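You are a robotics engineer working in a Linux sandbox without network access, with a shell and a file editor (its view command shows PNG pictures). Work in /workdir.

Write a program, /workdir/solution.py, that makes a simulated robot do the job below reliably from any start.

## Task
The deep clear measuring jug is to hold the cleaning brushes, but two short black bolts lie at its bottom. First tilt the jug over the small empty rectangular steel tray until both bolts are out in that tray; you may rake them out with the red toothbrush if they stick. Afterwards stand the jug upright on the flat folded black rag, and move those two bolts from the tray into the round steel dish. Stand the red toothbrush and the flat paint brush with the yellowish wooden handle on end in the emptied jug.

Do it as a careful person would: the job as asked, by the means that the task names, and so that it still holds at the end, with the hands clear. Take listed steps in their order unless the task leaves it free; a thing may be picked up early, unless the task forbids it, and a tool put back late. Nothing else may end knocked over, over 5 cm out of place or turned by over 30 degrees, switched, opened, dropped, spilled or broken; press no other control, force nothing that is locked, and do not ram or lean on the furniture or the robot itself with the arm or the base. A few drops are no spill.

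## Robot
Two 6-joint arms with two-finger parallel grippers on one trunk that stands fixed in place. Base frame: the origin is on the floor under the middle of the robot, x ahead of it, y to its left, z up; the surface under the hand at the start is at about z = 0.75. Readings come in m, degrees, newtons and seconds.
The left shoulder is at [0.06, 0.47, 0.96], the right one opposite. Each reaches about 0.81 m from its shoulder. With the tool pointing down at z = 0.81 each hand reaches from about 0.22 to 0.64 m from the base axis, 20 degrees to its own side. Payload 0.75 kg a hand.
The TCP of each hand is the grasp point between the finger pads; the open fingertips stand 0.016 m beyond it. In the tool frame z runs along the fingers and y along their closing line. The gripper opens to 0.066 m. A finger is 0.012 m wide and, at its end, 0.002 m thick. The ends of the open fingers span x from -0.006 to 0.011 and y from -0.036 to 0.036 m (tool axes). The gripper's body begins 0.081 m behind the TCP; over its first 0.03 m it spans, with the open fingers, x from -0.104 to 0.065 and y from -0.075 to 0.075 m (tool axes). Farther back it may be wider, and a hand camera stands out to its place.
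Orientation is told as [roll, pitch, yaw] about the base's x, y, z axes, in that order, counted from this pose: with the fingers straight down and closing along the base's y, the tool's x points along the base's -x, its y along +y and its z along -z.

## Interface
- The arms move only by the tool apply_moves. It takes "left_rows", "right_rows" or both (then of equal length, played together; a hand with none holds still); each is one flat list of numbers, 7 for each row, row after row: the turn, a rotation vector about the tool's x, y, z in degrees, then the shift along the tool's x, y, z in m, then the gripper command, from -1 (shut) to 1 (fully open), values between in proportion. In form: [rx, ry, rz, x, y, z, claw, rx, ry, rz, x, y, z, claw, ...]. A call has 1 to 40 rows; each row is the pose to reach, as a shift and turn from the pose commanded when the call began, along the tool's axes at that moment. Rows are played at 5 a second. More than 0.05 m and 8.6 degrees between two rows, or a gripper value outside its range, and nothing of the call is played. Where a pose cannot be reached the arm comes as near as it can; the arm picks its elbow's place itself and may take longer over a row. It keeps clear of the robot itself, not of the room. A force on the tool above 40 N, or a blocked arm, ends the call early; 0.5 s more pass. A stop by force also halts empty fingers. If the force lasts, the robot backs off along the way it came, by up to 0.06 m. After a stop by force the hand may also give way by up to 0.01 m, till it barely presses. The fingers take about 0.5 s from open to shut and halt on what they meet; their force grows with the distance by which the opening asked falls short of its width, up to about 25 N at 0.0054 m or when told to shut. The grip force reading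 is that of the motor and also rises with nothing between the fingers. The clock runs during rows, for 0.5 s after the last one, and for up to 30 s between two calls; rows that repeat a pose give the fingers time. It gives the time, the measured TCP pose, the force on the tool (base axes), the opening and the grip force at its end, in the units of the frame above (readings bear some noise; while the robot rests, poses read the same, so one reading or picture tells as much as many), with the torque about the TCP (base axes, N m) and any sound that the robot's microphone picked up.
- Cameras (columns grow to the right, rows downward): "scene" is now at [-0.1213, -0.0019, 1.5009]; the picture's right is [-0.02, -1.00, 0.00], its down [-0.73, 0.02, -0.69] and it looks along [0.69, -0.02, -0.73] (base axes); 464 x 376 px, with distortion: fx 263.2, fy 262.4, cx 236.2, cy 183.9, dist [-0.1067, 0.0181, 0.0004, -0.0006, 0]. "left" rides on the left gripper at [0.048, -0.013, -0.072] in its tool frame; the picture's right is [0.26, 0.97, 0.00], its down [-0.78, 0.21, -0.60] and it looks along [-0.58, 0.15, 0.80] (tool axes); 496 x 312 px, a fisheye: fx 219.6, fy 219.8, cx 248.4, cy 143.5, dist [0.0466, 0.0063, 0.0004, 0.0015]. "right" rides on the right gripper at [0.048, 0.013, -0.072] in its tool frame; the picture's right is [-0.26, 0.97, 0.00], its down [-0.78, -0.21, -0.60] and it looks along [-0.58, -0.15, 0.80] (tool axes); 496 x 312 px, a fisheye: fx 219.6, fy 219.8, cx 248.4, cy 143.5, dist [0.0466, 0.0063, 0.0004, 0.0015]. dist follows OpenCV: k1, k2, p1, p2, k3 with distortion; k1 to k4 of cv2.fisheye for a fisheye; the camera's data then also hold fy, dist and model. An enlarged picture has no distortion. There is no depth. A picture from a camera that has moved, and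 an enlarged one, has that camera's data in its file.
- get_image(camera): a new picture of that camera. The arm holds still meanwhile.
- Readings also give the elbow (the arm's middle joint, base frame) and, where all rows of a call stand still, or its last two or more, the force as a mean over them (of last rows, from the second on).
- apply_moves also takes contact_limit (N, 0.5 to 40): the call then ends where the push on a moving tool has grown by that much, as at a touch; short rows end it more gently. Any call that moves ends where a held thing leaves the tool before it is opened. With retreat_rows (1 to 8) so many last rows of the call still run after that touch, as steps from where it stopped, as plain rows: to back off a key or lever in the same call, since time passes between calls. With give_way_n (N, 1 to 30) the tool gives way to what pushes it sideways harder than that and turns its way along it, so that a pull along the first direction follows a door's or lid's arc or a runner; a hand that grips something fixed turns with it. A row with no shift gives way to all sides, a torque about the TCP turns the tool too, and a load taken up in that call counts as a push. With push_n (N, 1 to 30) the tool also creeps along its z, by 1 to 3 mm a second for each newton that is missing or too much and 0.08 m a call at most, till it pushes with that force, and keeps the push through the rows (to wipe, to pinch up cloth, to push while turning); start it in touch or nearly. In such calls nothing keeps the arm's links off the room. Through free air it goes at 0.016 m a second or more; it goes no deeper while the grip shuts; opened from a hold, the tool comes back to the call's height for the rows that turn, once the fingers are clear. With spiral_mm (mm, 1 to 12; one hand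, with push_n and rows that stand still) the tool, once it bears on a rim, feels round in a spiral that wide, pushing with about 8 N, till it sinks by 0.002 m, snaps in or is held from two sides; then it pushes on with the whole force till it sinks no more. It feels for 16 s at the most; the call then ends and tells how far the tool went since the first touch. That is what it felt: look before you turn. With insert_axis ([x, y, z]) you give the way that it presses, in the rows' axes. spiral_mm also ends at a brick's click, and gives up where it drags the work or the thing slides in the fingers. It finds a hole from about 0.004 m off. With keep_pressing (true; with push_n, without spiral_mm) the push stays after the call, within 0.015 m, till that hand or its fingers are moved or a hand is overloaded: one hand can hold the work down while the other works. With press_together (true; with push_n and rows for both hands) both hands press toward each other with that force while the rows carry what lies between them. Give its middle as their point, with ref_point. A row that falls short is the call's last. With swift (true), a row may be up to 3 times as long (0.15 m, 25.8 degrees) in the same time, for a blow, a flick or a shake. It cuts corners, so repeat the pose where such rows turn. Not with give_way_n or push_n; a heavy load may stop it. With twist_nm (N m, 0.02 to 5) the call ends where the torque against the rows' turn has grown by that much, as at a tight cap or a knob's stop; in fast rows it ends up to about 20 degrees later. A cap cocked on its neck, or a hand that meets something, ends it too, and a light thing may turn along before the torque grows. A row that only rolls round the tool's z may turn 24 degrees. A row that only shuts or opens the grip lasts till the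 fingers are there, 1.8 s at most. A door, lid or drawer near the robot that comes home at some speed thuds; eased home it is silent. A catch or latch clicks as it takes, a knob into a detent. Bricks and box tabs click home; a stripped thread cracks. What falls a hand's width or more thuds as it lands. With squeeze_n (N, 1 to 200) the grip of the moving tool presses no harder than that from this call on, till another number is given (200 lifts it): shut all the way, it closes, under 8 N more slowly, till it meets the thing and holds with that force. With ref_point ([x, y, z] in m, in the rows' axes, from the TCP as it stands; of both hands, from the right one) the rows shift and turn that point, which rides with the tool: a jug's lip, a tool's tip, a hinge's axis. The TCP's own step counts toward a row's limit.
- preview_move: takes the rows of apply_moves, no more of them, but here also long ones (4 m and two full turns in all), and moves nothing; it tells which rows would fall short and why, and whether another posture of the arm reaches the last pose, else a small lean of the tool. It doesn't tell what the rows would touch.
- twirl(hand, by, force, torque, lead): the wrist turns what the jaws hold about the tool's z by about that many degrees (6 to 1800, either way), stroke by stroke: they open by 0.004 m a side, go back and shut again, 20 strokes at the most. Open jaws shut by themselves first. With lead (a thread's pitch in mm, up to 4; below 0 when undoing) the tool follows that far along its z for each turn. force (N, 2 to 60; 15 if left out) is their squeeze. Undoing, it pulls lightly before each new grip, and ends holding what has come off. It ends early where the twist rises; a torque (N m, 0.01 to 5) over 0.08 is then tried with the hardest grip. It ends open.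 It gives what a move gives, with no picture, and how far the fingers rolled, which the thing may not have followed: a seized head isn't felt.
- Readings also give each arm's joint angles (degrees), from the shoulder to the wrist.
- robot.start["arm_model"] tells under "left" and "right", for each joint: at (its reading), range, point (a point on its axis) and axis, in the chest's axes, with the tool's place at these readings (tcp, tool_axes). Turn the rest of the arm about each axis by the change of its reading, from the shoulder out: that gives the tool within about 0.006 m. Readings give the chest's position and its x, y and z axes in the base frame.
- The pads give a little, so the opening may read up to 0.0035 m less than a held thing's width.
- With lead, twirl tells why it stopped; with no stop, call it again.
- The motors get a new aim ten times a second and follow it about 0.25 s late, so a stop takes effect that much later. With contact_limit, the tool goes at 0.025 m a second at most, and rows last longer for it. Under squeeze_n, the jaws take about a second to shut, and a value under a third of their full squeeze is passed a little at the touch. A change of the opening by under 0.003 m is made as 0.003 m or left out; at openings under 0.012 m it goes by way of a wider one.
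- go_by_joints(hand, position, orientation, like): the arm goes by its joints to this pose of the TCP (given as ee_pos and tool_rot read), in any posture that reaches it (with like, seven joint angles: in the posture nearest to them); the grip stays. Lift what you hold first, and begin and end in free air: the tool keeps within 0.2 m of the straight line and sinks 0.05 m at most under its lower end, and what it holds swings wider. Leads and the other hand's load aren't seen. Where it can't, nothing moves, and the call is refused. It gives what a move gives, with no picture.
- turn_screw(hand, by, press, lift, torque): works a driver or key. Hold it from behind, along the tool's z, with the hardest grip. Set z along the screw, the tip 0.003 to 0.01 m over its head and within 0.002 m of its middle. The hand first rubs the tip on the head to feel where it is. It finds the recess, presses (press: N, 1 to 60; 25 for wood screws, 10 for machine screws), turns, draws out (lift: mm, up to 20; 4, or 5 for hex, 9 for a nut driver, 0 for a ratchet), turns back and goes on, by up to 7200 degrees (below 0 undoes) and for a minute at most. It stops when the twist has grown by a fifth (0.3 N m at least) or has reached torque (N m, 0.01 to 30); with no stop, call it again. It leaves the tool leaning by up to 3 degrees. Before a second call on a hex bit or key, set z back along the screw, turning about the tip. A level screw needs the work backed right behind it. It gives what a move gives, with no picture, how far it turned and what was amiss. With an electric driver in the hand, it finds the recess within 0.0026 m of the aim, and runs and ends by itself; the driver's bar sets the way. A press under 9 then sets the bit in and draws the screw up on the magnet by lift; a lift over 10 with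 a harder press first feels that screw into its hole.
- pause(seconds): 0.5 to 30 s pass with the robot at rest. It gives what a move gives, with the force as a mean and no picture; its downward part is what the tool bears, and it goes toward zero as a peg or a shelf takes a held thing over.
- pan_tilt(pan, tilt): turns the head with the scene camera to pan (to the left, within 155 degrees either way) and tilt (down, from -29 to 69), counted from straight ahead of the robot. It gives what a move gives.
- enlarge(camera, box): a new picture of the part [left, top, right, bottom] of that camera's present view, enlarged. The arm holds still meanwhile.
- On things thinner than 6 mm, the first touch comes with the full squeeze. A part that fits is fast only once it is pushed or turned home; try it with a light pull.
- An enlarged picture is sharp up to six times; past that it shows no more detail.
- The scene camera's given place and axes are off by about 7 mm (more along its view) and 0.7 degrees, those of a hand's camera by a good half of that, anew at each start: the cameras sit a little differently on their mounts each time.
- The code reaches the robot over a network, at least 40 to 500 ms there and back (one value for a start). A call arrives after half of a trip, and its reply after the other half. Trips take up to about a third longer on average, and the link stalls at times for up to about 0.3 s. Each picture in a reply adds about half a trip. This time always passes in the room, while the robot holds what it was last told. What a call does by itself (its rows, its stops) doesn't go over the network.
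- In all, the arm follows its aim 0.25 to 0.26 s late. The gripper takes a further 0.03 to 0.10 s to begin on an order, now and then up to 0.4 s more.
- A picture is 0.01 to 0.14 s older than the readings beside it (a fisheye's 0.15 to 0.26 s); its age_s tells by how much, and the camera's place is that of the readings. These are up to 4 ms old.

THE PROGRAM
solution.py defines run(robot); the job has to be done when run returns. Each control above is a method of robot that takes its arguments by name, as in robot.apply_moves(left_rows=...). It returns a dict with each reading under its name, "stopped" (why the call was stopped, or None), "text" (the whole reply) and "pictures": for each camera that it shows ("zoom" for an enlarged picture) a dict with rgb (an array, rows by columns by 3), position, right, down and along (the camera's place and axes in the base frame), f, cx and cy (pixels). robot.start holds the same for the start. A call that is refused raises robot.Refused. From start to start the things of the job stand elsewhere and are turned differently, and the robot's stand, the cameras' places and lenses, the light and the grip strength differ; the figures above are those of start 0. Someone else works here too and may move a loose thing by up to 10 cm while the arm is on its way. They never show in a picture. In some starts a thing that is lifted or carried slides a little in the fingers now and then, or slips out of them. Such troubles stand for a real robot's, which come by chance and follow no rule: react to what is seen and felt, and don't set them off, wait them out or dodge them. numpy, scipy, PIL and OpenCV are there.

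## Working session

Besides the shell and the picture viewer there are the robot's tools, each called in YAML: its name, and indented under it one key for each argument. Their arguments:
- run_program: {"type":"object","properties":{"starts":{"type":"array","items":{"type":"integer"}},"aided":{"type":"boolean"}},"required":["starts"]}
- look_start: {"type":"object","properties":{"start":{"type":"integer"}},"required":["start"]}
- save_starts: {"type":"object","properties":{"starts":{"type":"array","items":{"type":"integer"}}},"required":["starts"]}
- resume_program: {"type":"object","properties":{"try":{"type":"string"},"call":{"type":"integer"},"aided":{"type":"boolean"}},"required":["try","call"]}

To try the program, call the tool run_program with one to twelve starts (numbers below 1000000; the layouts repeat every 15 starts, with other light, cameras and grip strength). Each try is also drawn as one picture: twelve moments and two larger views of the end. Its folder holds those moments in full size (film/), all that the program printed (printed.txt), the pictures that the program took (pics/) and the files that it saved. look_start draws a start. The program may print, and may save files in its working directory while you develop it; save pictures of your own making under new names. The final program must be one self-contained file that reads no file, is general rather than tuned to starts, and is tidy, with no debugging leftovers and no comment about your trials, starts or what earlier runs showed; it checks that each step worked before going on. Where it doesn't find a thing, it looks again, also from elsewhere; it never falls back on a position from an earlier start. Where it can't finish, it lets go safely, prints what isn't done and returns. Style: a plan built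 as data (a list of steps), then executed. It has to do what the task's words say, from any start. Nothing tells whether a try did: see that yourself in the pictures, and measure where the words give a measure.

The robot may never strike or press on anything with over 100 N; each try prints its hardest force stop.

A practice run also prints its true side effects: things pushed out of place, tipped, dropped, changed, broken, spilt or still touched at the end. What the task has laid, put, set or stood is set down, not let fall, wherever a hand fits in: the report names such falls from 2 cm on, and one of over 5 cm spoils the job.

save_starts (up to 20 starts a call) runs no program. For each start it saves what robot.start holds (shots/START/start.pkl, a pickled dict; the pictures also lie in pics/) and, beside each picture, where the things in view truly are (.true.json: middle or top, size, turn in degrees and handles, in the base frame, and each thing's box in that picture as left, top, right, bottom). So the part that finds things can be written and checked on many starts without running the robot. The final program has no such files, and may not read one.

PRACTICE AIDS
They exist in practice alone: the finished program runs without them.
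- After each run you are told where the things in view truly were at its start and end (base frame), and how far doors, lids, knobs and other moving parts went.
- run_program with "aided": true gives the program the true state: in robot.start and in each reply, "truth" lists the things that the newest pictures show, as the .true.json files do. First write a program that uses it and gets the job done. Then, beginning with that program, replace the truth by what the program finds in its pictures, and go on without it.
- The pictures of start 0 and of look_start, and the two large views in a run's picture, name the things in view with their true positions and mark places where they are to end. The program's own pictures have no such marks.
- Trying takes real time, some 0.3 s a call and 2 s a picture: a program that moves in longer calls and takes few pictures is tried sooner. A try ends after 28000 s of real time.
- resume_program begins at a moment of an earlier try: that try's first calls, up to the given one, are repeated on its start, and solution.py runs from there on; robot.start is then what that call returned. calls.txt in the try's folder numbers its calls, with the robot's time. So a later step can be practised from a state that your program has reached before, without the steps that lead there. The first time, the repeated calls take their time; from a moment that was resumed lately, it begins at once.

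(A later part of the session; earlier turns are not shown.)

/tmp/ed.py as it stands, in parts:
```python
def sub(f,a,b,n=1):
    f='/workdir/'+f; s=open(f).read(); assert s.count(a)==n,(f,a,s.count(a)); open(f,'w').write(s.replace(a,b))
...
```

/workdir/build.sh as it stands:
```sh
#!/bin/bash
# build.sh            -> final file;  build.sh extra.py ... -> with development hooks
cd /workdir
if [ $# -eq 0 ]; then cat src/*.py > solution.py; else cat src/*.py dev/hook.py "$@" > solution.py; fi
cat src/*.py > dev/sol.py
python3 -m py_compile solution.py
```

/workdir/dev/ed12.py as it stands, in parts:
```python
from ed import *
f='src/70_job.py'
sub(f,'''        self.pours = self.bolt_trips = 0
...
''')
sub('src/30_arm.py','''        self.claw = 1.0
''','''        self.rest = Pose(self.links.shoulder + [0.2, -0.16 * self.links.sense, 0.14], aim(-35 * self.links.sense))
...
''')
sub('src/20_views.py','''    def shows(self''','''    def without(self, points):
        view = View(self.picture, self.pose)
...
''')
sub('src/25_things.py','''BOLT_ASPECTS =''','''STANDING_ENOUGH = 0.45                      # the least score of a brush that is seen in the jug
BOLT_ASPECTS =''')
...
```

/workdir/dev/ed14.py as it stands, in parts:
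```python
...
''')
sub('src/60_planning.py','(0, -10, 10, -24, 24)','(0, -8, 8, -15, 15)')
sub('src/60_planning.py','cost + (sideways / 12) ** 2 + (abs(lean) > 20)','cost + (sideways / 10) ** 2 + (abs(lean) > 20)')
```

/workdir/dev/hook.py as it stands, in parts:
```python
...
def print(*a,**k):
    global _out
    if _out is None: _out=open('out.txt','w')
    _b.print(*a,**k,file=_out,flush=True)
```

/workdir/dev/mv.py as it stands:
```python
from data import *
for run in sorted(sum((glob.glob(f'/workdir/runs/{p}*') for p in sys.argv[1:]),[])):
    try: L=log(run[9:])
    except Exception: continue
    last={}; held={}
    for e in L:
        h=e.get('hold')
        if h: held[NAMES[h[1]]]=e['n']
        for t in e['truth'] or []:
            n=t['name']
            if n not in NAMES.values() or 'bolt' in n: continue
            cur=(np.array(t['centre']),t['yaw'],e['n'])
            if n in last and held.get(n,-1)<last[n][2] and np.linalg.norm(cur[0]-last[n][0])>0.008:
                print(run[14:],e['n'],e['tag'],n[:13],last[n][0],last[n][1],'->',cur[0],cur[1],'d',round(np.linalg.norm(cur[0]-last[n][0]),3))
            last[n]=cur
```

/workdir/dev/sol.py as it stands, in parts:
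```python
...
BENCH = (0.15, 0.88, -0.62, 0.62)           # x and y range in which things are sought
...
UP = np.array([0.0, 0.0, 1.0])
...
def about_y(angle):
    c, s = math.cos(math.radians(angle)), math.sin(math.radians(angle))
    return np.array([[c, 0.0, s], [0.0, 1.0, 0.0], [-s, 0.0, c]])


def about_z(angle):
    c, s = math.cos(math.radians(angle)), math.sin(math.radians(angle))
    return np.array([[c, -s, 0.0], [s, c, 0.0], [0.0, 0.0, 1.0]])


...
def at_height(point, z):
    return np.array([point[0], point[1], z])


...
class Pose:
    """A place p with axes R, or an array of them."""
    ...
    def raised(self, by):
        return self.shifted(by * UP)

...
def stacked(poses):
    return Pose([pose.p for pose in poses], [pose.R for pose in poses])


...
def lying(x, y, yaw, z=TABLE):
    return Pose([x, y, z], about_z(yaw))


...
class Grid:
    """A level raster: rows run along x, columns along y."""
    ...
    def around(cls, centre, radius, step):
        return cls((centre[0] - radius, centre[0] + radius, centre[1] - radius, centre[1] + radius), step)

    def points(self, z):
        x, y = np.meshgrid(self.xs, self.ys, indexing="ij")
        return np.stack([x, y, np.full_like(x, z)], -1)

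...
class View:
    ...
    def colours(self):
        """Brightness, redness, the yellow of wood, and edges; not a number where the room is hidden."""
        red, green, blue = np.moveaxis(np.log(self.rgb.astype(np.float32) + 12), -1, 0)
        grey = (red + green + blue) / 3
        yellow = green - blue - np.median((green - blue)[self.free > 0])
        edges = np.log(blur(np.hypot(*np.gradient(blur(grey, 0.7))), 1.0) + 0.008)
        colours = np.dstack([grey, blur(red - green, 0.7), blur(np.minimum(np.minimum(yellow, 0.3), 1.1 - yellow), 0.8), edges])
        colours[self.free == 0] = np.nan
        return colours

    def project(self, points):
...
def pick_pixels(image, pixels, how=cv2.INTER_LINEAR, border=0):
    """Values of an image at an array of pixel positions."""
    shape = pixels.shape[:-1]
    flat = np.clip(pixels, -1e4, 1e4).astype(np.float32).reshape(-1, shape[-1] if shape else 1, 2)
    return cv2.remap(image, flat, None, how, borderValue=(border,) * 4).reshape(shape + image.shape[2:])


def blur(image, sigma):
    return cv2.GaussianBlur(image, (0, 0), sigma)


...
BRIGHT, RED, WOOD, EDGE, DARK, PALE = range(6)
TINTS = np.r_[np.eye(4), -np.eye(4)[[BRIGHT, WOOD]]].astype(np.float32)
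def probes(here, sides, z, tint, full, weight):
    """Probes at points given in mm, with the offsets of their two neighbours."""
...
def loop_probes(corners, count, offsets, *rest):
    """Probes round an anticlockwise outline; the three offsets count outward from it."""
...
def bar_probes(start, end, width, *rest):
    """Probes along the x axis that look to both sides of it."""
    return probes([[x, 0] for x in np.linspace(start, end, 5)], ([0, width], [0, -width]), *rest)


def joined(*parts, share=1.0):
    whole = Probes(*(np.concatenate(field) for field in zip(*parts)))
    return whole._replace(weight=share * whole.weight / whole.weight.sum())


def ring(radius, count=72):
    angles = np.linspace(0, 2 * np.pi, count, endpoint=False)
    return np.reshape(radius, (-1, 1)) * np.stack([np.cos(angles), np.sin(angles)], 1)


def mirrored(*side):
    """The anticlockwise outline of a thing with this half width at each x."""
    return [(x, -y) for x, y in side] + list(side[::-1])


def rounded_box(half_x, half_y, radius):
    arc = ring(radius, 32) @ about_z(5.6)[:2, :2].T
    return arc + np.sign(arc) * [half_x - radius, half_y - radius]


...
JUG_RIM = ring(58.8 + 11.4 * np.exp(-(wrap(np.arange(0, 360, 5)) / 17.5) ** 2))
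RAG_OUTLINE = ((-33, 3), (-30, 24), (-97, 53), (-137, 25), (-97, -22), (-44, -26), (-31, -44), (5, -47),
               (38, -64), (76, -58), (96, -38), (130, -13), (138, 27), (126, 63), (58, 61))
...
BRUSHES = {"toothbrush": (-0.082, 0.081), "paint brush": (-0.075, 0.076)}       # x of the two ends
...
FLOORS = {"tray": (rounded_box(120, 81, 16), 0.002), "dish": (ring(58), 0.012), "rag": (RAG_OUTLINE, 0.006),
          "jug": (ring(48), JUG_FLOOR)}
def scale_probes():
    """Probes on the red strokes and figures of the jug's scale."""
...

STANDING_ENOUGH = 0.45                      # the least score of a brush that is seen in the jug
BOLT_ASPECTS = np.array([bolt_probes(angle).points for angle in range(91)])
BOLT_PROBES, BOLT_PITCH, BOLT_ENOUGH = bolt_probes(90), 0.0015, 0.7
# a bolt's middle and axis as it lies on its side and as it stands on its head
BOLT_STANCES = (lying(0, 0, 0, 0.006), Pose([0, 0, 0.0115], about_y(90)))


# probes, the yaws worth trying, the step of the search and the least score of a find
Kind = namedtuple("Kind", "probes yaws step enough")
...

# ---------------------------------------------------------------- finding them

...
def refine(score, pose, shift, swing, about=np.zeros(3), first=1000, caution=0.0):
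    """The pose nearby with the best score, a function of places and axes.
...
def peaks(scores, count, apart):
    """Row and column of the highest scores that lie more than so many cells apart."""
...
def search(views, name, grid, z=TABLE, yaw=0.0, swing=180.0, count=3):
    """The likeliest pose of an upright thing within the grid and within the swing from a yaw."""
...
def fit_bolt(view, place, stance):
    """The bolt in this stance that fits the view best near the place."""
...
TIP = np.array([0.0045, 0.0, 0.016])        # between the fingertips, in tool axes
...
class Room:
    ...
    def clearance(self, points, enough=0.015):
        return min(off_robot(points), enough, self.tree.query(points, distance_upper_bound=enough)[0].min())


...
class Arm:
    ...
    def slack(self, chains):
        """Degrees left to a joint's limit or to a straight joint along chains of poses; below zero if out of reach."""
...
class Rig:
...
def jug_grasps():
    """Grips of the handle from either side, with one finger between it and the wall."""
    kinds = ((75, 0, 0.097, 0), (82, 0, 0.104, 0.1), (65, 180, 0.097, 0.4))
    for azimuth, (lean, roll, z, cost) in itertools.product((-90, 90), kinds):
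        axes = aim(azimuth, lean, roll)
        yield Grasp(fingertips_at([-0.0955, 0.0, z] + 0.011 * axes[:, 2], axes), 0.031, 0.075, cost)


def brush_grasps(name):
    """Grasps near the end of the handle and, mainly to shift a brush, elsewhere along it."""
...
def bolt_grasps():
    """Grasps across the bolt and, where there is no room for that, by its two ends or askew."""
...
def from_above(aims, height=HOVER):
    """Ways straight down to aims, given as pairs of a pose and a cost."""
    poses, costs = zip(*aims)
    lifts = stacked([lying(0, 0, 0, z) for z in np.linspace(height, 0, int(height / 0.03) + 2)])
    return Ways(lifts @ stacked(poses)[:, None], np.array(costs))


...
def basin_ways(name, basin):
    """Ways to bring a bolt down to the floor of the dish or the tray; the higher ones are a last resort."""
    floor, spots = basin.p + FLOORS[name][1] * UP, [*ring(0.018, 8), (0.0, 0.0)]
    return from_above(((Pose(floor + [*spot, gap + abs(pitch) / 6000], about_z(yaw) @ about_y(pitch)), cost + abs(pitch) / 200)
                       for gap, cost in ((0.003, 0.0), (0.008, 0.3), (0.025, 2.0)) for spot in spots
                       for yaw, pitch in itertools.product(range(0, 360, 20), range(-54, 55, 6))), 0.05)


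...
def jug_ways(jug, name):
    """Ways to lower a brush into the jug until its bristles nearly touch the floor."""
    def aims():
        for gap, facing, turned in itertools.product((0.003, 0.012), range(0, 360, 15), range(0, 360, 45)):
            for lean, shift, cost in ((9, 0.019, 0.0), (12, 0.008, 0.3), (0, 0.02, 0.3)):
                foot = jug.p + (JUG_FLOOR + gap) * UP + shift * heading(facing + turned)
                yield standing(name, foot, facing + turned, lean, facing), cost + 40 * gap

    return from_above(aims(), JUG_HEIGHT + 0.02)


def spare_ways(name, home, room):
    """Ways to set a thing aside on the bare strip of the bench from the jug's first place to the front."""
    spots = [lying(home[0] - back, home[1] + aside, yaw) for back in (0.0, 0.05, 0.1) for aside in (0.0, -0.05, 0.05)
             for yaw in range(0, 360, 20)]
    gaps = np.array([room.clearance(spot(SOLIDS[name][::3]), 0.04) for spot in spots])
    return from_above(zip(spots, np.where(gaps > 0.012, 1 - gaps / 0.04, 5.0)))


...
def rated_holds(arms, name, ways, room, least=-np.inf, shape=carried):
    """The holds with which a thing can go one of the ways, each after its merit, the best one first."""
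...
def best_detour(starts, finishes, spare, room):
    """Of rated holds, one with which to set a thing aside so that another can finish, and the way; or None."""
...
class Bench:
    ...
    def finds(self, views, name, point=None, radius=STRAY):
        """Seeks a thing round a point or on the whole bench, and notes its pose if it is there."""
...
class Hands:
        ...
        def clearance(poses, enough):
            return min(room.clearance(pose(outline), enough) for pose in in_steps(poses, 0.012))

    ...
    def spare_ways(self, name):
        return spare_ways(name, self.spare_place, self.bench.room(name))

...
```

```bash
cd /workdir && grep -B22 -A3 "missed the bolt" runs/026_start56/out.txt | cut -c1-170; for r in 025_start48 025_start52 026_start58 026_start61 026_start65; do echo == $r; grep -B6 "While trying" runs/$r/out.txt | grep "#" | tail -3 | cut -c1-140; done
```

```text
  #145 t=359.4 r n=4 p=[0.395 0.042 0.785] z=[ 0.27  0.23 -0.94] q=[  58.   51.   64.   -5.   44. -157.] w=0.0106 gf=33.4 F=[-8.7, -11.6, -1.6]
  #146 t=360.6 r n=2 p=[0.393 0.038 0.779] z=[ 0.26  0.22 -0.94] q=[  58.   51.   65.   -5.   44. -157.] w=0.0106 gf=33.0 F=[13.0, 21.0, -6.0]
  #147 t=361.8 r n=2 p=[0.394 0.042 0.786] z=[ 0.26  0.23 -0.94] q=[  58.   51.   64.   -5.   45. -157.] w=0.0106 gf=32.8 F=[-2.9, -6.0, -5.6]
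  #148 t=363.8 r n=6 p=[0.392 0.04  0.77 ] z=[ 0.27  0.23 -0.94] q=[  58.   52.   65.   -6.   42. -156.] w=0.0106 gf=33.2 F=[1.6, 1.7, 6.6]
  #149 t=365.5 r n=3 p=[0.392 0.04  0.768] z=[ 0.26  0.23 -0.94] q=[  58.   52.   65.   -6.   42. -156.] w=0.0276 gf=0.1 F=[2.9, 4.5, 4.4]
  #150 t=367.9 r n=8 p=[0.378 0.028 0.807] z=[ 0.26  0.22 -0.94] q=[  59.   45.   71.   -6.   43. -156.] w=0.0276 gf=0.0 F=[12.1, 19.0, -7.1]
> take bolt
  #151 t=379.9 r n=38 p=[ 0.259 -0.629  1.099] z=[ 0.01  0.   -1.  ] q=[-40. -20. 102.   4.  96.  -6.] w=0.0276 gf=0.0 F=[-6.4, 7.8, -8.7]
  #152 t=381.3 l n=3 p=[0.262 0.631 1.1  ] z=[ 0.01  0.   -1.  ] q=[-40. -18. 101.   2.  98.  -0.] w=0.0275 gf=0.0 F=[0.6, 1.0, 2.0]
  #153 t=386.2 l n=20 p=[0.405 0.049 0.811] z=[ 0. -0. -1.] q=[50. 48. 63.  1. 70. 94.] w=0.0275 gf=0.0 F=[3.0, -3.5, 4.8]
> finds_bolt_again
   sure [1.2] next 0.18
  #155 t=388.9 l n=4 p=[0.402 0.051 0.798] z=[-0.    0.01 -1.  ] q=[50. 48. 64.  1. 69. 88.] w=0.0275 gf=0.1 F=[-2.1, 4.1, 3.8]
> finds_bolt_again
   sure [1.2] next 0.37
  #157 t=391.8 l n=4 p=[0.401 0.051 0.781] z=[-0.  0. -1.] q=[50. 50. 65.  2. 66. 90.] w=0.0275 gf=0.1 F=[-5.3, 5.8, 4.4]
  #158 t=393.0 l n=2 p=[0.404 0.049 0.78 ] z=[ 0.01 -0.   -1.  ] q=[50. 50. 65.  1. 66. 91.] w=0.0275 gf=0.1 F=[-13.9, 16.1, 3.7]
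  #159 t=394.6 l n=4 p=[0.402 0.053 0.778] z=[-0.  0. -1.] q=[50. 50. 65.  2. 66. 91.] w=0.0275 gf=0.1 F=[16.6, -19.8, -5.7]
  #160 t=395.8 l n=2 p=[0.403 0.052 0.781] z=[ 0. -0. -1.] q=[50. 50. 65.  2. 66. 91.] w=0.0275 gf=0.0 F=[4.3, -4.9, -6.9]
  #161 t=397.8 l n=6 p=[0.404 0.048 0.77 ] z=[ 0.01 -0.01 -1.  ] q=[50. 51. 65.  2. 64. 90.] w=0.0275 gf=0.1 F=[-4.8, 6.6, 4.9]
  #162 t=399.9 l n=6 p=[0.403 0.049 0.772] z=[ 0.   -0.01 -1.  ] q=[50. 51. 65.  2. 65. 90.] w=0.0275 gf=0.0 F=[-8.9, 10.4, -0.7]
  #163 t=401.5 l n=3 p=[0.404 0.049 0.774] z=[ 0. -0. -1.] q=[50. 51. 64.  2. 65. 90.] w=0.0 gf=22.5 F=[-8.9, 11.0, -0.5]
While trying to move the first bolt into the dish: the fingers missed the bolt.
> recover
> let_go
  #164 t=403.1 l n=3 p=[0.404 0.049 0.774] z=[ 0.   -0.01 -1.  ] q=[50. 51. 64.  2. 65. 90.] w=0.028 gf=0.0 F=[4.8, -5.5, 0.8]
== 025_start48
  #206 t=440.6 l n=5 p=[0.321 0.024 0.769] z=[-0.35 -0.55 -0.76] q=[  46.   46.   88.   55.   49. -118.] w=0.0313 gf=0.0 F=[14.6, -12.4, -9.
  #207 t=442.1 l n=3 p=[0.32  0.024 0.769] z=[-0.35 -0.54 -0.76] q=[  46.   45.   88.   55.   49. -117.] w=0.0099 gf=33.1 F=[6.6, -6.6, -1.8
  #208 t=444.9 l n=9 p=[0.388 0.021 0.817] z=[-0.35 -0.54 -0.76] q=[  41.   48.   71.   46.   62. -108.] w=0.0 gf=24.7 F=[-3.2, 2.8, -0.6] s
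== 025_start52
  #207 t=442.3 l n=3 p=[ 0.335 -0.012  0.769] z=[ 0.06 -0.5  -0.86] q=[ 56.  41.  92.  36.  24. -56.] w=0.0099 gf=33.3 F=[0.1, -1.0, -0.1]
  #208 t=445.6 l n=10 p=[ 0.349 -0.013  0.771] z=[ 0.05 -0.5  -0.86] q=[ 54.  42.  89.  36.  26. -56.] w=0.0099 gf=33.4 F=[-10.4, 13.3, 5.1]
  #209 t=448.3 l n=6 p=[ 0.35  -0.011  0.813] z=[ 0.05 -0.5  -0.87] q=[ 54.  37.  89.  30.  30. -50.] w=0.0 gf=25.8 F=[-1.0, 1.3, -0.4] stop
== 026_start58
  #207 t=440.0 r n=4 p=[ 0.367 -0.128  0.769] z=[-0.63  0.14 -0.76] q=[  36.   56.   66.   30.   90. -144.] w=0.0315 gf=0.0 F=[15.6, 10.7, -
  #208 t=441.5 r n=3 p=[ 0.366 -0.128  0.769] z=[-0.63  0.14 -0.76] q=[  36.   56.   66.   30.   90. -144.] w=0.01 gf=20.9 F=[17.8, 11.1, -3
  #209 t=443.8 r n=8 p=[ 0.404 -0.126  0.822] z=[-0.62  0.15 -0.77] q=[  34.   56.   53.   29.  102. -140.] w=0.0 gf=16.8 F=[11.9, 7.3, -0.4
== 026_start61
  #267 t=570.2 l n=5 p=[ 0.278 -0.109  0.769] z=[-0.22 -0.6  -0.77] q=[ 60.  54.  69.  52.  40. -79.] w=0.0318 gf=0.7 F=[-2.3, 5.6, -6.5]
  #268 t=571.7 l n=3 p=[ 0.278 -0.11   0.77 ] z=[-0.22 -0.6  -0.77] q=[ 60.  54.  69.  52.  40. -79.] w=0.0153 gf=33.5 F=[5.1, -6.5, -1.5]
  #269 t=574.9 l n=11 p=[ 0.37  -0.109  0.817] z=[-0.22 -0.6  -0.77] q=[ 52.  61.  45.  42.  58. -70.] w=0.0 gf=25.9 F=[2.1, -1.8, -0.3] sto
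== 026_start65
  #201 t=446.4 l n=4 p=[0.264 0.043 0.765] z=[ 0. -0. -1.] q=[64. 40. 89.  4. 52. 64.] w=0.0314 gf=0.1 F=[2.1, -3.9, 5.2]
  #202 t=447.8 l n=3 p=[0.264 0.043 0.764] z=[-0. -0. -1.] q=[64. 40. 89.  4. 52. 64.] w=0.01 gf=21.2 F=[0.3, -1.6, 9.7]
  #203 t=450.3 l n=9 p=[0.274 0.045 0.808] z=[-0.01  0.   -1.  ] q=[62. 35. 87.  4. 58. 62.] w=0.0 gf=15.0 F=[2.7, -5.2, 1.1] stopped in row
```

View /workdir/runs/026_start57/film.png

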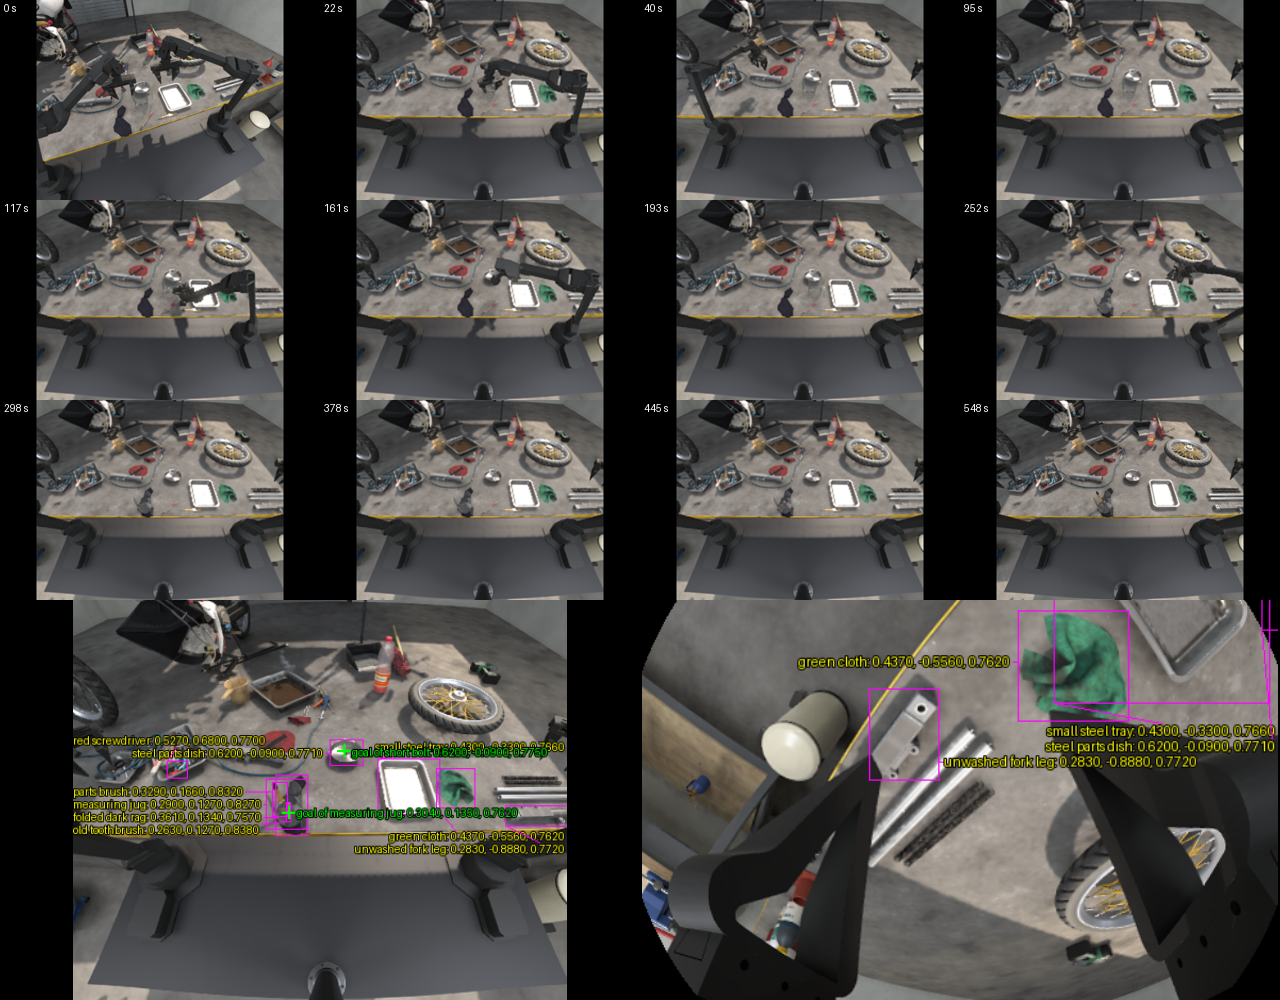

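```bash
cd /workdir/dev && cat > q4.py <<'EOF'
import re,glob,numpy as np
np.set_printoptions(suppress=True,linewidth=220,precision=1)
R={}
for f in sorted(glob.glob('/workdir/runs/02[1356]_*/out.txt')):
    name=None; hist=[]
    for l in open(f):
        if l.startswith('> take '): name=l[7:].strip(); hist=[]
        m=re.search(r'#\d+ t=\S+ (\w) n=(\d+) p=\[(.*?)\] z=\[(.*?)\].*w=(\S+) gf=(\S+) F=\[(.*?)\]',l)
        if m and name:
            p=np.array(m[3].split(),float); z=np.array(m[4].split(),float); tip=(p+0.016*z)[2]-0.75
            hist.append((tip*1e3,float(m[7].split(',')[2])))
            if float(m[6])>8:
                R.setdefault(name,[]).append((hist[-1][0],hist[-3][0],hist[-2][0],float(m[5])*1e3,hist[-3][1],hist[-2][1],f[14:25],m[1])); name=None
for n,r in R.items():
    a=np.array([x[:6] for x in r]); print(n,len(a),'tip height at close: pct 5,50,90,97,100',np.percentile(a[:,0],[5,50,90,97,100]))
    if n!='jug':
        for x in sorted(r,reverse=True)[:6]: print('    ',np.array(x[:6]),x[6:])
EOF
python3 q4.py
```

```text
jug 104 tip height at close: pct 5,50,90,97,100 [ 87.3  97.8 100.8 104.  108.8]
bolt 112 tip height at close: pct 5,50,90,97,100 [1.  5.  6.9 7.  8.9]
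     [ 8.9  7.9  8.9 10.8 17.  -7.3] ('025_start60', 'r')
     [ 8.   4.   6.   0.   4.9 -0.7] ('026_start56', 'l')
     [ 8.   6.   7.  10.6  5.2 -7.9] ('026_start56', 'r')
     [ 7.   6.   7.  10.7 17.7 -7.8] ('023_start40', 'r')
     [ 7.   6.   6.  10.7 16.5 -4.9] ('023_start35', 'r')
     [ 7.   6.   6.  10.6 17.7 -1.4] ('023_start35', 'r')
toothbrush 62 tip height at close: pct 5,50,90,97,100 [-1.   5.7  7.8  8.8  9.7]
     [ 9.7  7.7  8.7  9.8  6.1 -8.7] ('023_start35', 'l')
     [ 8.8  8.8  7.8  9.9 11.3 -7.6] ('021_start32', 'l')
     [ 8.8  7.8  7.7  9.8  8.1 -8.3] ('023_start45', 'l')
     [ 8.7  7.8  7.8  9.8  9.5 -9.7] ('025_start60', 'l')
     [ 7.8  6.8  7.8  9.9 10.2 -6.5] ('023_start47', 'l')
     [ 7.8  6.7  6.7  9.7 17.1  0.4] ('026_start53', 'r')
paint brush 76 tip height at close: pct 5,50,90,97,100 [ 4.1  6.7 10.1 11.8 29.1]
     [29.1 16.1 29.3  0.   6.   6.6] ('021_start32', 'l')
     [19.  20.  20.   0.   0.2 -0.4] ('021_start32', 'l')
     [12.  10.  10.  15.1  6.2 -5.1] ('026_start61', 'l')
     [11.2 11.2 11.2  0.  16.6 -7.6] ('025_start53', 'r')
     [11.2 10.2 11.2  0.  18.8 -5.8] ('025_start53', 'r')
     [11.  10.  10.  15.1 10.8 -8.9] ('025_start60', 'l')
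```

```bash
cd /workdir && ./build.sh && cat > dev/lint.py <<'EOF'
import ast,re,collections
src=open('/workdir/solution.py').read(); t=ast.parse(src)
loads=collections.Counter()
for n in ast.walk(t):
    if isinstance(n,ast.Name) and isinstance(n.ctx,ast.Load): loads[n.id]+=1
    if isinstance(n,ast.Attribute) and isinstance(n.ctx,ast.Load): loads[n.attr]+=1
for n in ast.walk(t):
    if isinstance(n,(ast.FunctionDef,ast.ClassDef)) and not loads[n.name] and not n.name.startswith('__'): print('unused def',n.name)
    if isinstance(n,ast.Attribute) and isinstance(n.ctx,ast.Store) and not loads[n.attr]: print('unused attr',n.attr)
    if isinstance(n,ast.alias) and not loads[(n.asname or n.name)]: print('unused import',n.name)
for n in t.body:
    if isinstance(n,ast.Assign):
        for x in ast.walk(n):
            if isinstance(x,ast.Name) and isinstance(x.ctx,ast.Store) and not loads[x.id]: print('unused const',x.id)
for f in ast.walk(t):
    if isinstance(f,ast.FunctionDef):
        L={x.id for x in ast.walk(f) if isinstance(x,ast.Name) and isinstance(x.ctx,ast.Load)}
        S={x.id for x in ast.walk(f) if isinstance(x,ast.Name) and isinstance(x.ctx,ast.Store)}|{a.arg for a in f.args.args}
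        u=S-L-{'_','self','cls'}
        if u: print('unused local',f.name,u)
names=collections.Counter(n.name for n in t.body if isinstance(n,(ast.FunctionDef,ast.ClassDef)))
print('twice',[k for k,v in names.items() if v>1])
lines=src.split('\n'); print(len(lines),'lines')
for i,l in enumerate(lines):
    if len(l)>120: print(i+1,len(l),l.strip())
EOF
python3 dev/lint.py; cd dev; python3 mv.py 025 026 | cut -c1-170
```

```text
unused def run
twice []
1918 lines
192 128 colours = np.dstack([grey, blur(red - green, 0.7), blur(np.minimum(np.minimum(yellow, 0.3), 1.1 - yellow), 0.8), edges])
362 123 bar_probes(-9 * sine, 4 * sine, 8, 0, DARK, 0.6, 1), bar_probes(-9 * sine, 2 * sine, 8, 0, EDGE, 0.7, 1))
392 121 "paint brush": Kind(joined(bar_probes(-36, -4, 10.5, 7, WOOD, 0.12, 0.7), bar_probes(46, 66, 22, 7, WOOD, 0.12, 0.7),
393 121 loop_probes(mirrored((-45, 8), (-8, 5.5), (13, 12.5)), 28, (-1.5, 2, 2), 7, WOOD, 0.2, 4),
394 135 loop_probes(mirrored((-45, 8), (-8, 5.5), (13, 12.5), (39, 13)), 20, (-1.5, 2, 2), 7, BRIGHT, 0.3, 1.5),
398 133 probes([[-41, 3], [-41, -3], [9, 6], [9, -6]], [[[-8, 0]] * 2 + [[8, 0]] * 2] * 2, 9, WOOD, 0.12, 2)),
466 123 flats = [{(height, tint): pick_pixels(view.colours @ TINTS[tint], view.project(wide.points(z + height)), border=np.nan)
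550 121 return [fit_bolt(view, at_height(grid.place(*cell), z), stance) for cell in peaks(spots, 6, round(0.009 / grid.step))
710 122 lift = np.arctan2(np.hypot(x, y), z) - np.arctan2(self.fore * np.sin(bend), self.upper + self.fore * np.cos(bend))
1237 132 for x, opening, cost in ((-0.04, 0.03, 2.0), (-0.015, 0.03, 2.0), (-0.068, 0.03, 3.0), (0.03, 0.044, 3.0), (0.062, 0.044, 4.0)):
1253 121 GRASPS = {"jug": list(jug_grasps()), "bolt": list(bolt_grasps()), **{name: list(brush_grasps(name)) for name in BRUSHES}}
1283 127 return from_above(((Pose(floor + [*spot, gap + abs(pitch) / 6000], about_z(yaw) @ about_y(pitch)), cost + abs(pitch) / 200)
1330 123 """Up to one for a chain of tool poses, reached from above, with room all round; minus infinity if less than wanted."""
1460 128 pose, score = self.spot(views, name, Grid(BENCH, kind.step) if point is None else Grid.around(point, radius, kind.step))
1501 122 if name not in self.stood and not (name in self.things and self.finds([overview], name, self.things[name].p)):
1506 125 """Counts the bolts in the tray or the dish, quarter by quarter; if they are too few, also from over each quarter."""
1599 132 seat = refine(functools.partial(likeness, views, model), arm.pose, (slide, 0.001, slide), (1.5, 5, 1.5), TIP, 4000, caution)
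1640 131 free = (end for end in ends if arm.slack(stacked([top, end])) > 4 and clearance([top, end, end.raised(0.1)], 0.02) > 0.011)
1725 125 return best_detour(starts, rated_holds(self.rig.arms.values(), name, ways, room, least), self.spare_ways(name), room)
025_start48 212 recover old toothbrus [ 0.281 -0.036  0.757] -125.0 -> [ 0.339 -0.035  0.757] -125.0 d 0.058
025_start52 213 recover old toothbrus [ 0.34  -0.078  0.757] -84.0 -> [ 0.355 -0.071  0.757] -82.0 d 0.017
025_start52 222 finds_again toothbrush old toothbrus [ 0.355 -0.071  0.757] -82.0 -> [ 0.422 -0.06   0.757] -51.0 d 0.068
025_start53 261 recover parts brush [ 0.248 -0.297  0.754] -89.0 -> [ 0.24  -0.299  0.754] -82.0 d 0.008
026_start61 273 recover parts brush [ 0.256 -0.165  0.754] -112.0 -> [ 0.312 -0.15   0.754] -121.0 d 0.058
```

```bash
cd /workdir/dev && cp sol.py sol_before.py && cat > ed15.py <<'EOF'
from ed import *
sub('src/20_views.py','''        edges = np.log(blur(np.hypot(*np.gradient(blur(grey, 0.7))), 1.0) + 0.008)
        colours = np.dstack([grey, blur(red - green, 0.7), blur(np.minimum(np.minimum(yellow, 0.3), 1.1 - yellow), 0.8), edges])
''','''        wood = np.minimum(np.minimum(yellow, 0.3), 1.1 - yellow)
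        edges = np.log(blur(np.hypot(*np.gradient(blur(grey, 0.7))), 1.0) + 0.008)
        colours = np.dstack([grey, blur(red - green, 0.7), blur(wood, 0.8), edges])
''')
f='src/25_things.py'
sub(f,'''                  bar_probes(-9 * sine, 4 * sine, 8, 0, DARK, 0.6, 1), bar_probes(-9 * sine, 2 * sine, 8, 0, EDGE, 0.7, 1))
''','''                  bar_probes(-9 * sine, 4 * sine, 8, 0, DARK, 0.6, 1),
                  bar_probes(-9 * sine, 2 * sine, 8, 0, EDGE, 0.7, 1))
''')
s=open('/workdir/'+f).read()
a=s.index('# probes, the yaws worth trying'); b=s.index('# ---------------------------------------------------------------- finding them')
s=s[:a]+'''JUG_PROBES = joined(
    loop_probes(JUG_RIM, 60, (0, -2.5, 2.5), 144.5, BRIGHT, 0.06, 2),
    loop_probes(JUG_RIM, 30, (0, -5, 5), 144.5, EDGE, 0.4, 1),
    loop_probes(ring(48), 20, (0, -3, 3), 3, BRIGHT, 0.04, 0.8),
    scale_probes())
TRAY_PROBES = joined(
    loop_probes(TRAY_RIM, 40, (-3, 4, 7), 33, BRIGHT, 0.3, 2),
    loop_probes(TRAY_RIM, 20, (-6, -15, -17), 33, BRIGHT, 0.3, 1))
DISH_PROBES = joined(
    loop_probes(ring(73.5), 48, (0, -8, 7), 40, EDGE, 0.5, 4),
    loop_probes(ring(35), 12, (0, 60, 60), 12, BRIGHT, 0.3, 1))
RAG_PROBES = loop_probes(RAG_OUTLINE, 50, (-5, 7, 7), 6, DARK, 0.5, 1)
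TOOTHBRUSH_PROBES = joined(
    bar_probes(-60, -30, 10, 7, RED, 0.35, 2),                                                  # the red grip
    loop_probes(mirrored((-64, 5.3), (-26, 5.3)), 16, (-1.5, 2, 2), 6, RED, 0.6, 2),
    bar_probes(-15, 45, 9, 7, RED, 0.07, 1),                                                    # the pale neck
    bar_probes(-15, 45, 8, 7, BRIGHT, 0.2, 1),
    bar_probes(-15, 45, 4.5, 7, RED, 0.1, 0.7),
    probes([[46, 0]], ([16, 0], [26, 0]), 7, BRIGHT, 0.3, 0.5))                                 # the dark head
PAINT_BRUSH_PROBES = joined(
    bar_probes(-36, -4, 10.5, 7, WOOD, 0.12, 0.7),                                              # the handle
    bar_probes(46, 66, 22, 7, WOOD, 0.12, 0.7),                                                 # the bristles
    loop_probes(mirrored((-45, 8), (-8, 5.5), (13, 12.5)), 28, (-1.5, 2, 2), 7, WOOD, 0.2, 4),
    loop_probes(mirrored((-45, 8), (-8, 5.5), (13, 12.5), (39, 13)), 20, (-1.5, 2, 2), 7, BRIGHT, 0.3, 1.5),
    bar_probes(19, 36, 17, 8, BRIGHT, 0.3, 1),                                                  # the ferrule
    probes([[18, 5], [18, -5], [34, 6], [34, -6]], ([-24, 0], [28, 0]), 9, PALE, 0.1, 2),
    probes([[-51, 0], [-58, 0], [-65, 0]], ([25, 0], [25, 0]), 8, PALE, 0.12, 1),               # the ends of the wood
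    probes([[-41, 3], [-41, -3], [9, 6], [9, -6]], [[[-8, 0]] * 2 + [[8, 0]] * 2] * 2, 9, WOOD, 0.12, 2))

# probes, the yaws worth trying, the step of the search and the least score of a find
Kind = namedtuple("Kind", "probes yaws step enough")
KINDS = {"jug": Kind(JUG_PROBES, np.arange(0, 360, 24), 0.0015, 0.23),
         "tray": Kind(TRAY_PROBES, np.arange(-88, 90, 4), 0.003, 0.62),
         "dish": Kind(DISH_PROBES, np.zeros(1), 0.0015, 0.5),
         "rag": Kind(RAG_PROBES, np.arange(0, 360, 6), 0.004, 0.6),
         "toothbrush": Kind(TOOTHBRUSH_PROBES, np.arange(0, 360, 5), 0.002, 0.56),
         "paint brush": Kind(PAINT_BRUSH_PROBES, np.arange(0, 360, 5), 0.002, 0.56)}
STANDING_ENOUGH = 0.45                      # the least score of a brush that is seen in the jug


'''+s[b:]
s=s.replace('''STANDING_ENOUGH = 0.45                      # the least score of a brush that is seen in the jug
BOLT_ASPECTS''','BOLT_ASPECTS').replace('about_y(90)))\n\n\nJUG_PROBES','about_y(90)))\n\nJUG_PROBES')
s=s.replace('RAG_OUTLINE = ((','TRAY_RIM = rounded_box(140.5, 102.5, 35)\nRAG_OUTLINE = ((')
open('/workdir/'+f,'w').write(s)
sub(f,'''    flats = [{(height, tint): pick_pixels(view.colours @ TINTS[tint], view.project(wide.points(z + height)), border=np.nan)
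              for height, tint in set(keys)} for view in views]
''','''    flats = [{(level, tint): pick_pixels(view.colours @ TINTS[tint], view.project(wide.points(z + level)), border=np.nan)
              for level, tint in set(keys)} for view in views]
'''.replace('(level, tint)','(up, tint)').replace('z + level','z + up').replace('for level,','for up,'))
sub(f,'''    return [fit_bolt(view, at_height(grid.place(*cell), z), stance) for cell in peaks(spots, 6, round(0.009 / grid.step))
            if spots[cell] > 0.12 for stance in BOLT_STANCES]
''','''    cells = [cell for cell in peaks(spots, 6, round(0.009 / grid.step)) if spots[cell] > 0.12]
    return [fit_bolt(view, at_height(grid.place(*cell), z), stance) for cell in cells for stance in BOLT_STANCES]
''')
sub('src/30_arm.py','''        lift = np.arctan2(np.hypot(x, y), z) - np.arctan2(self.fore * np.sin(bend), self.upper + self.fore * np.cos(bend))
''','''        ahead = np.arctan2(self.fore * np.sin(bend), self.upper + self.fore * np.cos(bend))
        lift = np.arctan2(np.hypot(x, y), z) - ahead
''')
f='src/60_planning.py'
sub(f,'''    for x, opening, cost in ((-0.04, 0.03, 2.0), (-0.015, 0.03, 2.0), (-0.068, 0.03, 3.0), (0.03, 0.044, 3.0), (0.062, 0.044, 4.0)):
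''','''    for x, opening, cost in ((-0.04, 0.03, 2.0), (-0.015, 0.03, 2.0), (-0.068, 0.03, 3.0),
                             (0.03, 0.044, 3.0), (0.062, 0.044, 4.0)):
''')
sub(f,'''GRASPS = {"jug": list(jug_grasps()), "bolt": list(bolt_grasps()), **{name: list(brush_grasps(name)) for name in BRUSHES}}
''','''GRASPS = {"jug": list(jug_grasps()), "bolt": list(bolt_grasps()),
          **{name: list(brush_grasps(name)) for name in BRUSHES}}
''')
sub(f,'''    floor, spots = basin.p + FLOORS[name][1] * UP, [*ring(0.018, 8), (0.0, 0.0)]
    return from_above(((Pose(floor + [*spot, gap + abs(pitch) / 6000], about_z(yaw) @ about_y(pitch)), cost + abs(pitch) / 200)
                       for gap, cost in ((0.003, 0.0), (0.008, 0.3), (0.025, 2.0)) for spot in spots
                       for yaw, pitch in itertools.product(range(0, 360, 20), range(-54, 55, 6))), 0.05)
''','''    def aims():
        gaps, spots = ((0.003, 0.0), (0.008, 0.3), (0.025, 2.0)), [*ring(0.018, 8), (0.0, 0.0)]
        for (gap, cost), spot, yaw, pitch in itertools.product(gaps, spots, range(0, 360, 20), range(-54, 55, 6)):
            place = basin.p + [*spot, FLOORS[name][1] + gap + abs(pitch) / 6000]
            yield Pose(place, about_z(yaw) @ about_y(pitch)), cost + abs(pitch) / 200

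    return from_above(aims(), 0.05)
''')
sub(f,'''    """Up to one for a chain of tool poses, reached from above, with room all round; minus infinity if less than wanted."""''',
'''    """Up to one for tool poses, reached from above, with room all round; minus infinity if less than wanted."""''')
f='src/70_job.py'
sub(f,'''        pose, score = self.spot(views, name, Grid(BENCH, kind.step) if point is None else Grid.around(point, radius, kind.step))
''','''        grid = Grid(BENCH, kind.step) if point is None else Grid.around(point, radius, kind.step)
        pose, score = self.spot(views, name, grid)
''')
sub(f,'''            if name not in self.stood and not (name in self.things and self.finds([overview], name, self.things[name].p)):
                self.finds([overview], name)
''','''            if name in self.stood or name in self.things and self.finds([overview], name, self.things[name].p):
                continue
            self.finds([overview], name)
''')
sub(f,'''"""Counts the bolts in the tray or the dish, quarter by quarter; if they are too few, also from over each quarter."""''',
'''"""Counts the bolts in the tray or the dish from over its middle and, if too few, from over each quarter."""''')
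sub(f,'''        seat = refine(functools.partial(likeness, views, model), arm.pose, (slide, 0.001, slide), (1.5, 5, 1.5), TIP, 4000, caution)
''','''        seat = refine(functools.partial(likeness, views, model), arm.pose, (slide, 0.001, slide), (1.5, 5, 1.5),
                      about=TIP, first=4000, caution=caution)
''')
sub(f,'''        free = (end for end in ends if arm.slack(stacked([top, end])) > 4 and clearance([top, end, end.raised(0.1)], 0.02) > 0.011)
''','''        free = (end for end in ends
                if arm.slack(stacked([top, end])) > 4 and clearance([top, end, end.raised(0.1)], 0.02) > 0.011)
''')
sub(f,'''        return best_detour(starts, rated_holds(self.rig.arms.values(), name, ways, room, least), self.spare_ways(name), room)
''','''        finishes = rated_holds(self.rig.arms.values(), name, ways, room, least)
        return best_detour(starts, finishes, self.spare_ways(name), room)
''')
EOF
python3 ed15.py && cd .. && ./build.sh && python3 dev/lint.py && cd dev && cat > same.py <<'EOF'
import sol,sol_before as o,numpy as np
for k in sol.KINDS:
    a,b=sol.KINDS[k],o.KINDS[k]
    print(k,all(np.allclose(x,y) for x,y in zip(a.probes,b.probes)),np.allclose(a.yaws,b.yaws),a.step==b.step,a.enough==b.enough)
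p=sol.lying(0.5,0.1,20); w,v=sol.basin_ways('dish',p),o.basin_ways('dish',p); print(np.allclose(w.poses.p,v.poses.p),np.allclose(w.poses.R,v.poses.R),np.allclose(w.cost,v.cost))
EOF
python3 same.py; rm sol_before.py; grep -n "#" ../solution.py | grep -v "# ----" | cut -c1-150 | grep -i -E "start|trial|run|earlier|seen in"
```

```text
unused def run
twice []
1940 lines
jug True True True True
tray True True True True
dish True True True True
rag True True True True
toothbrush True True True True
paint brush True True True True
True True True
410:STANDING_ENOUGH = 0.45                      # the least score of a brush that is seen in the jug
```

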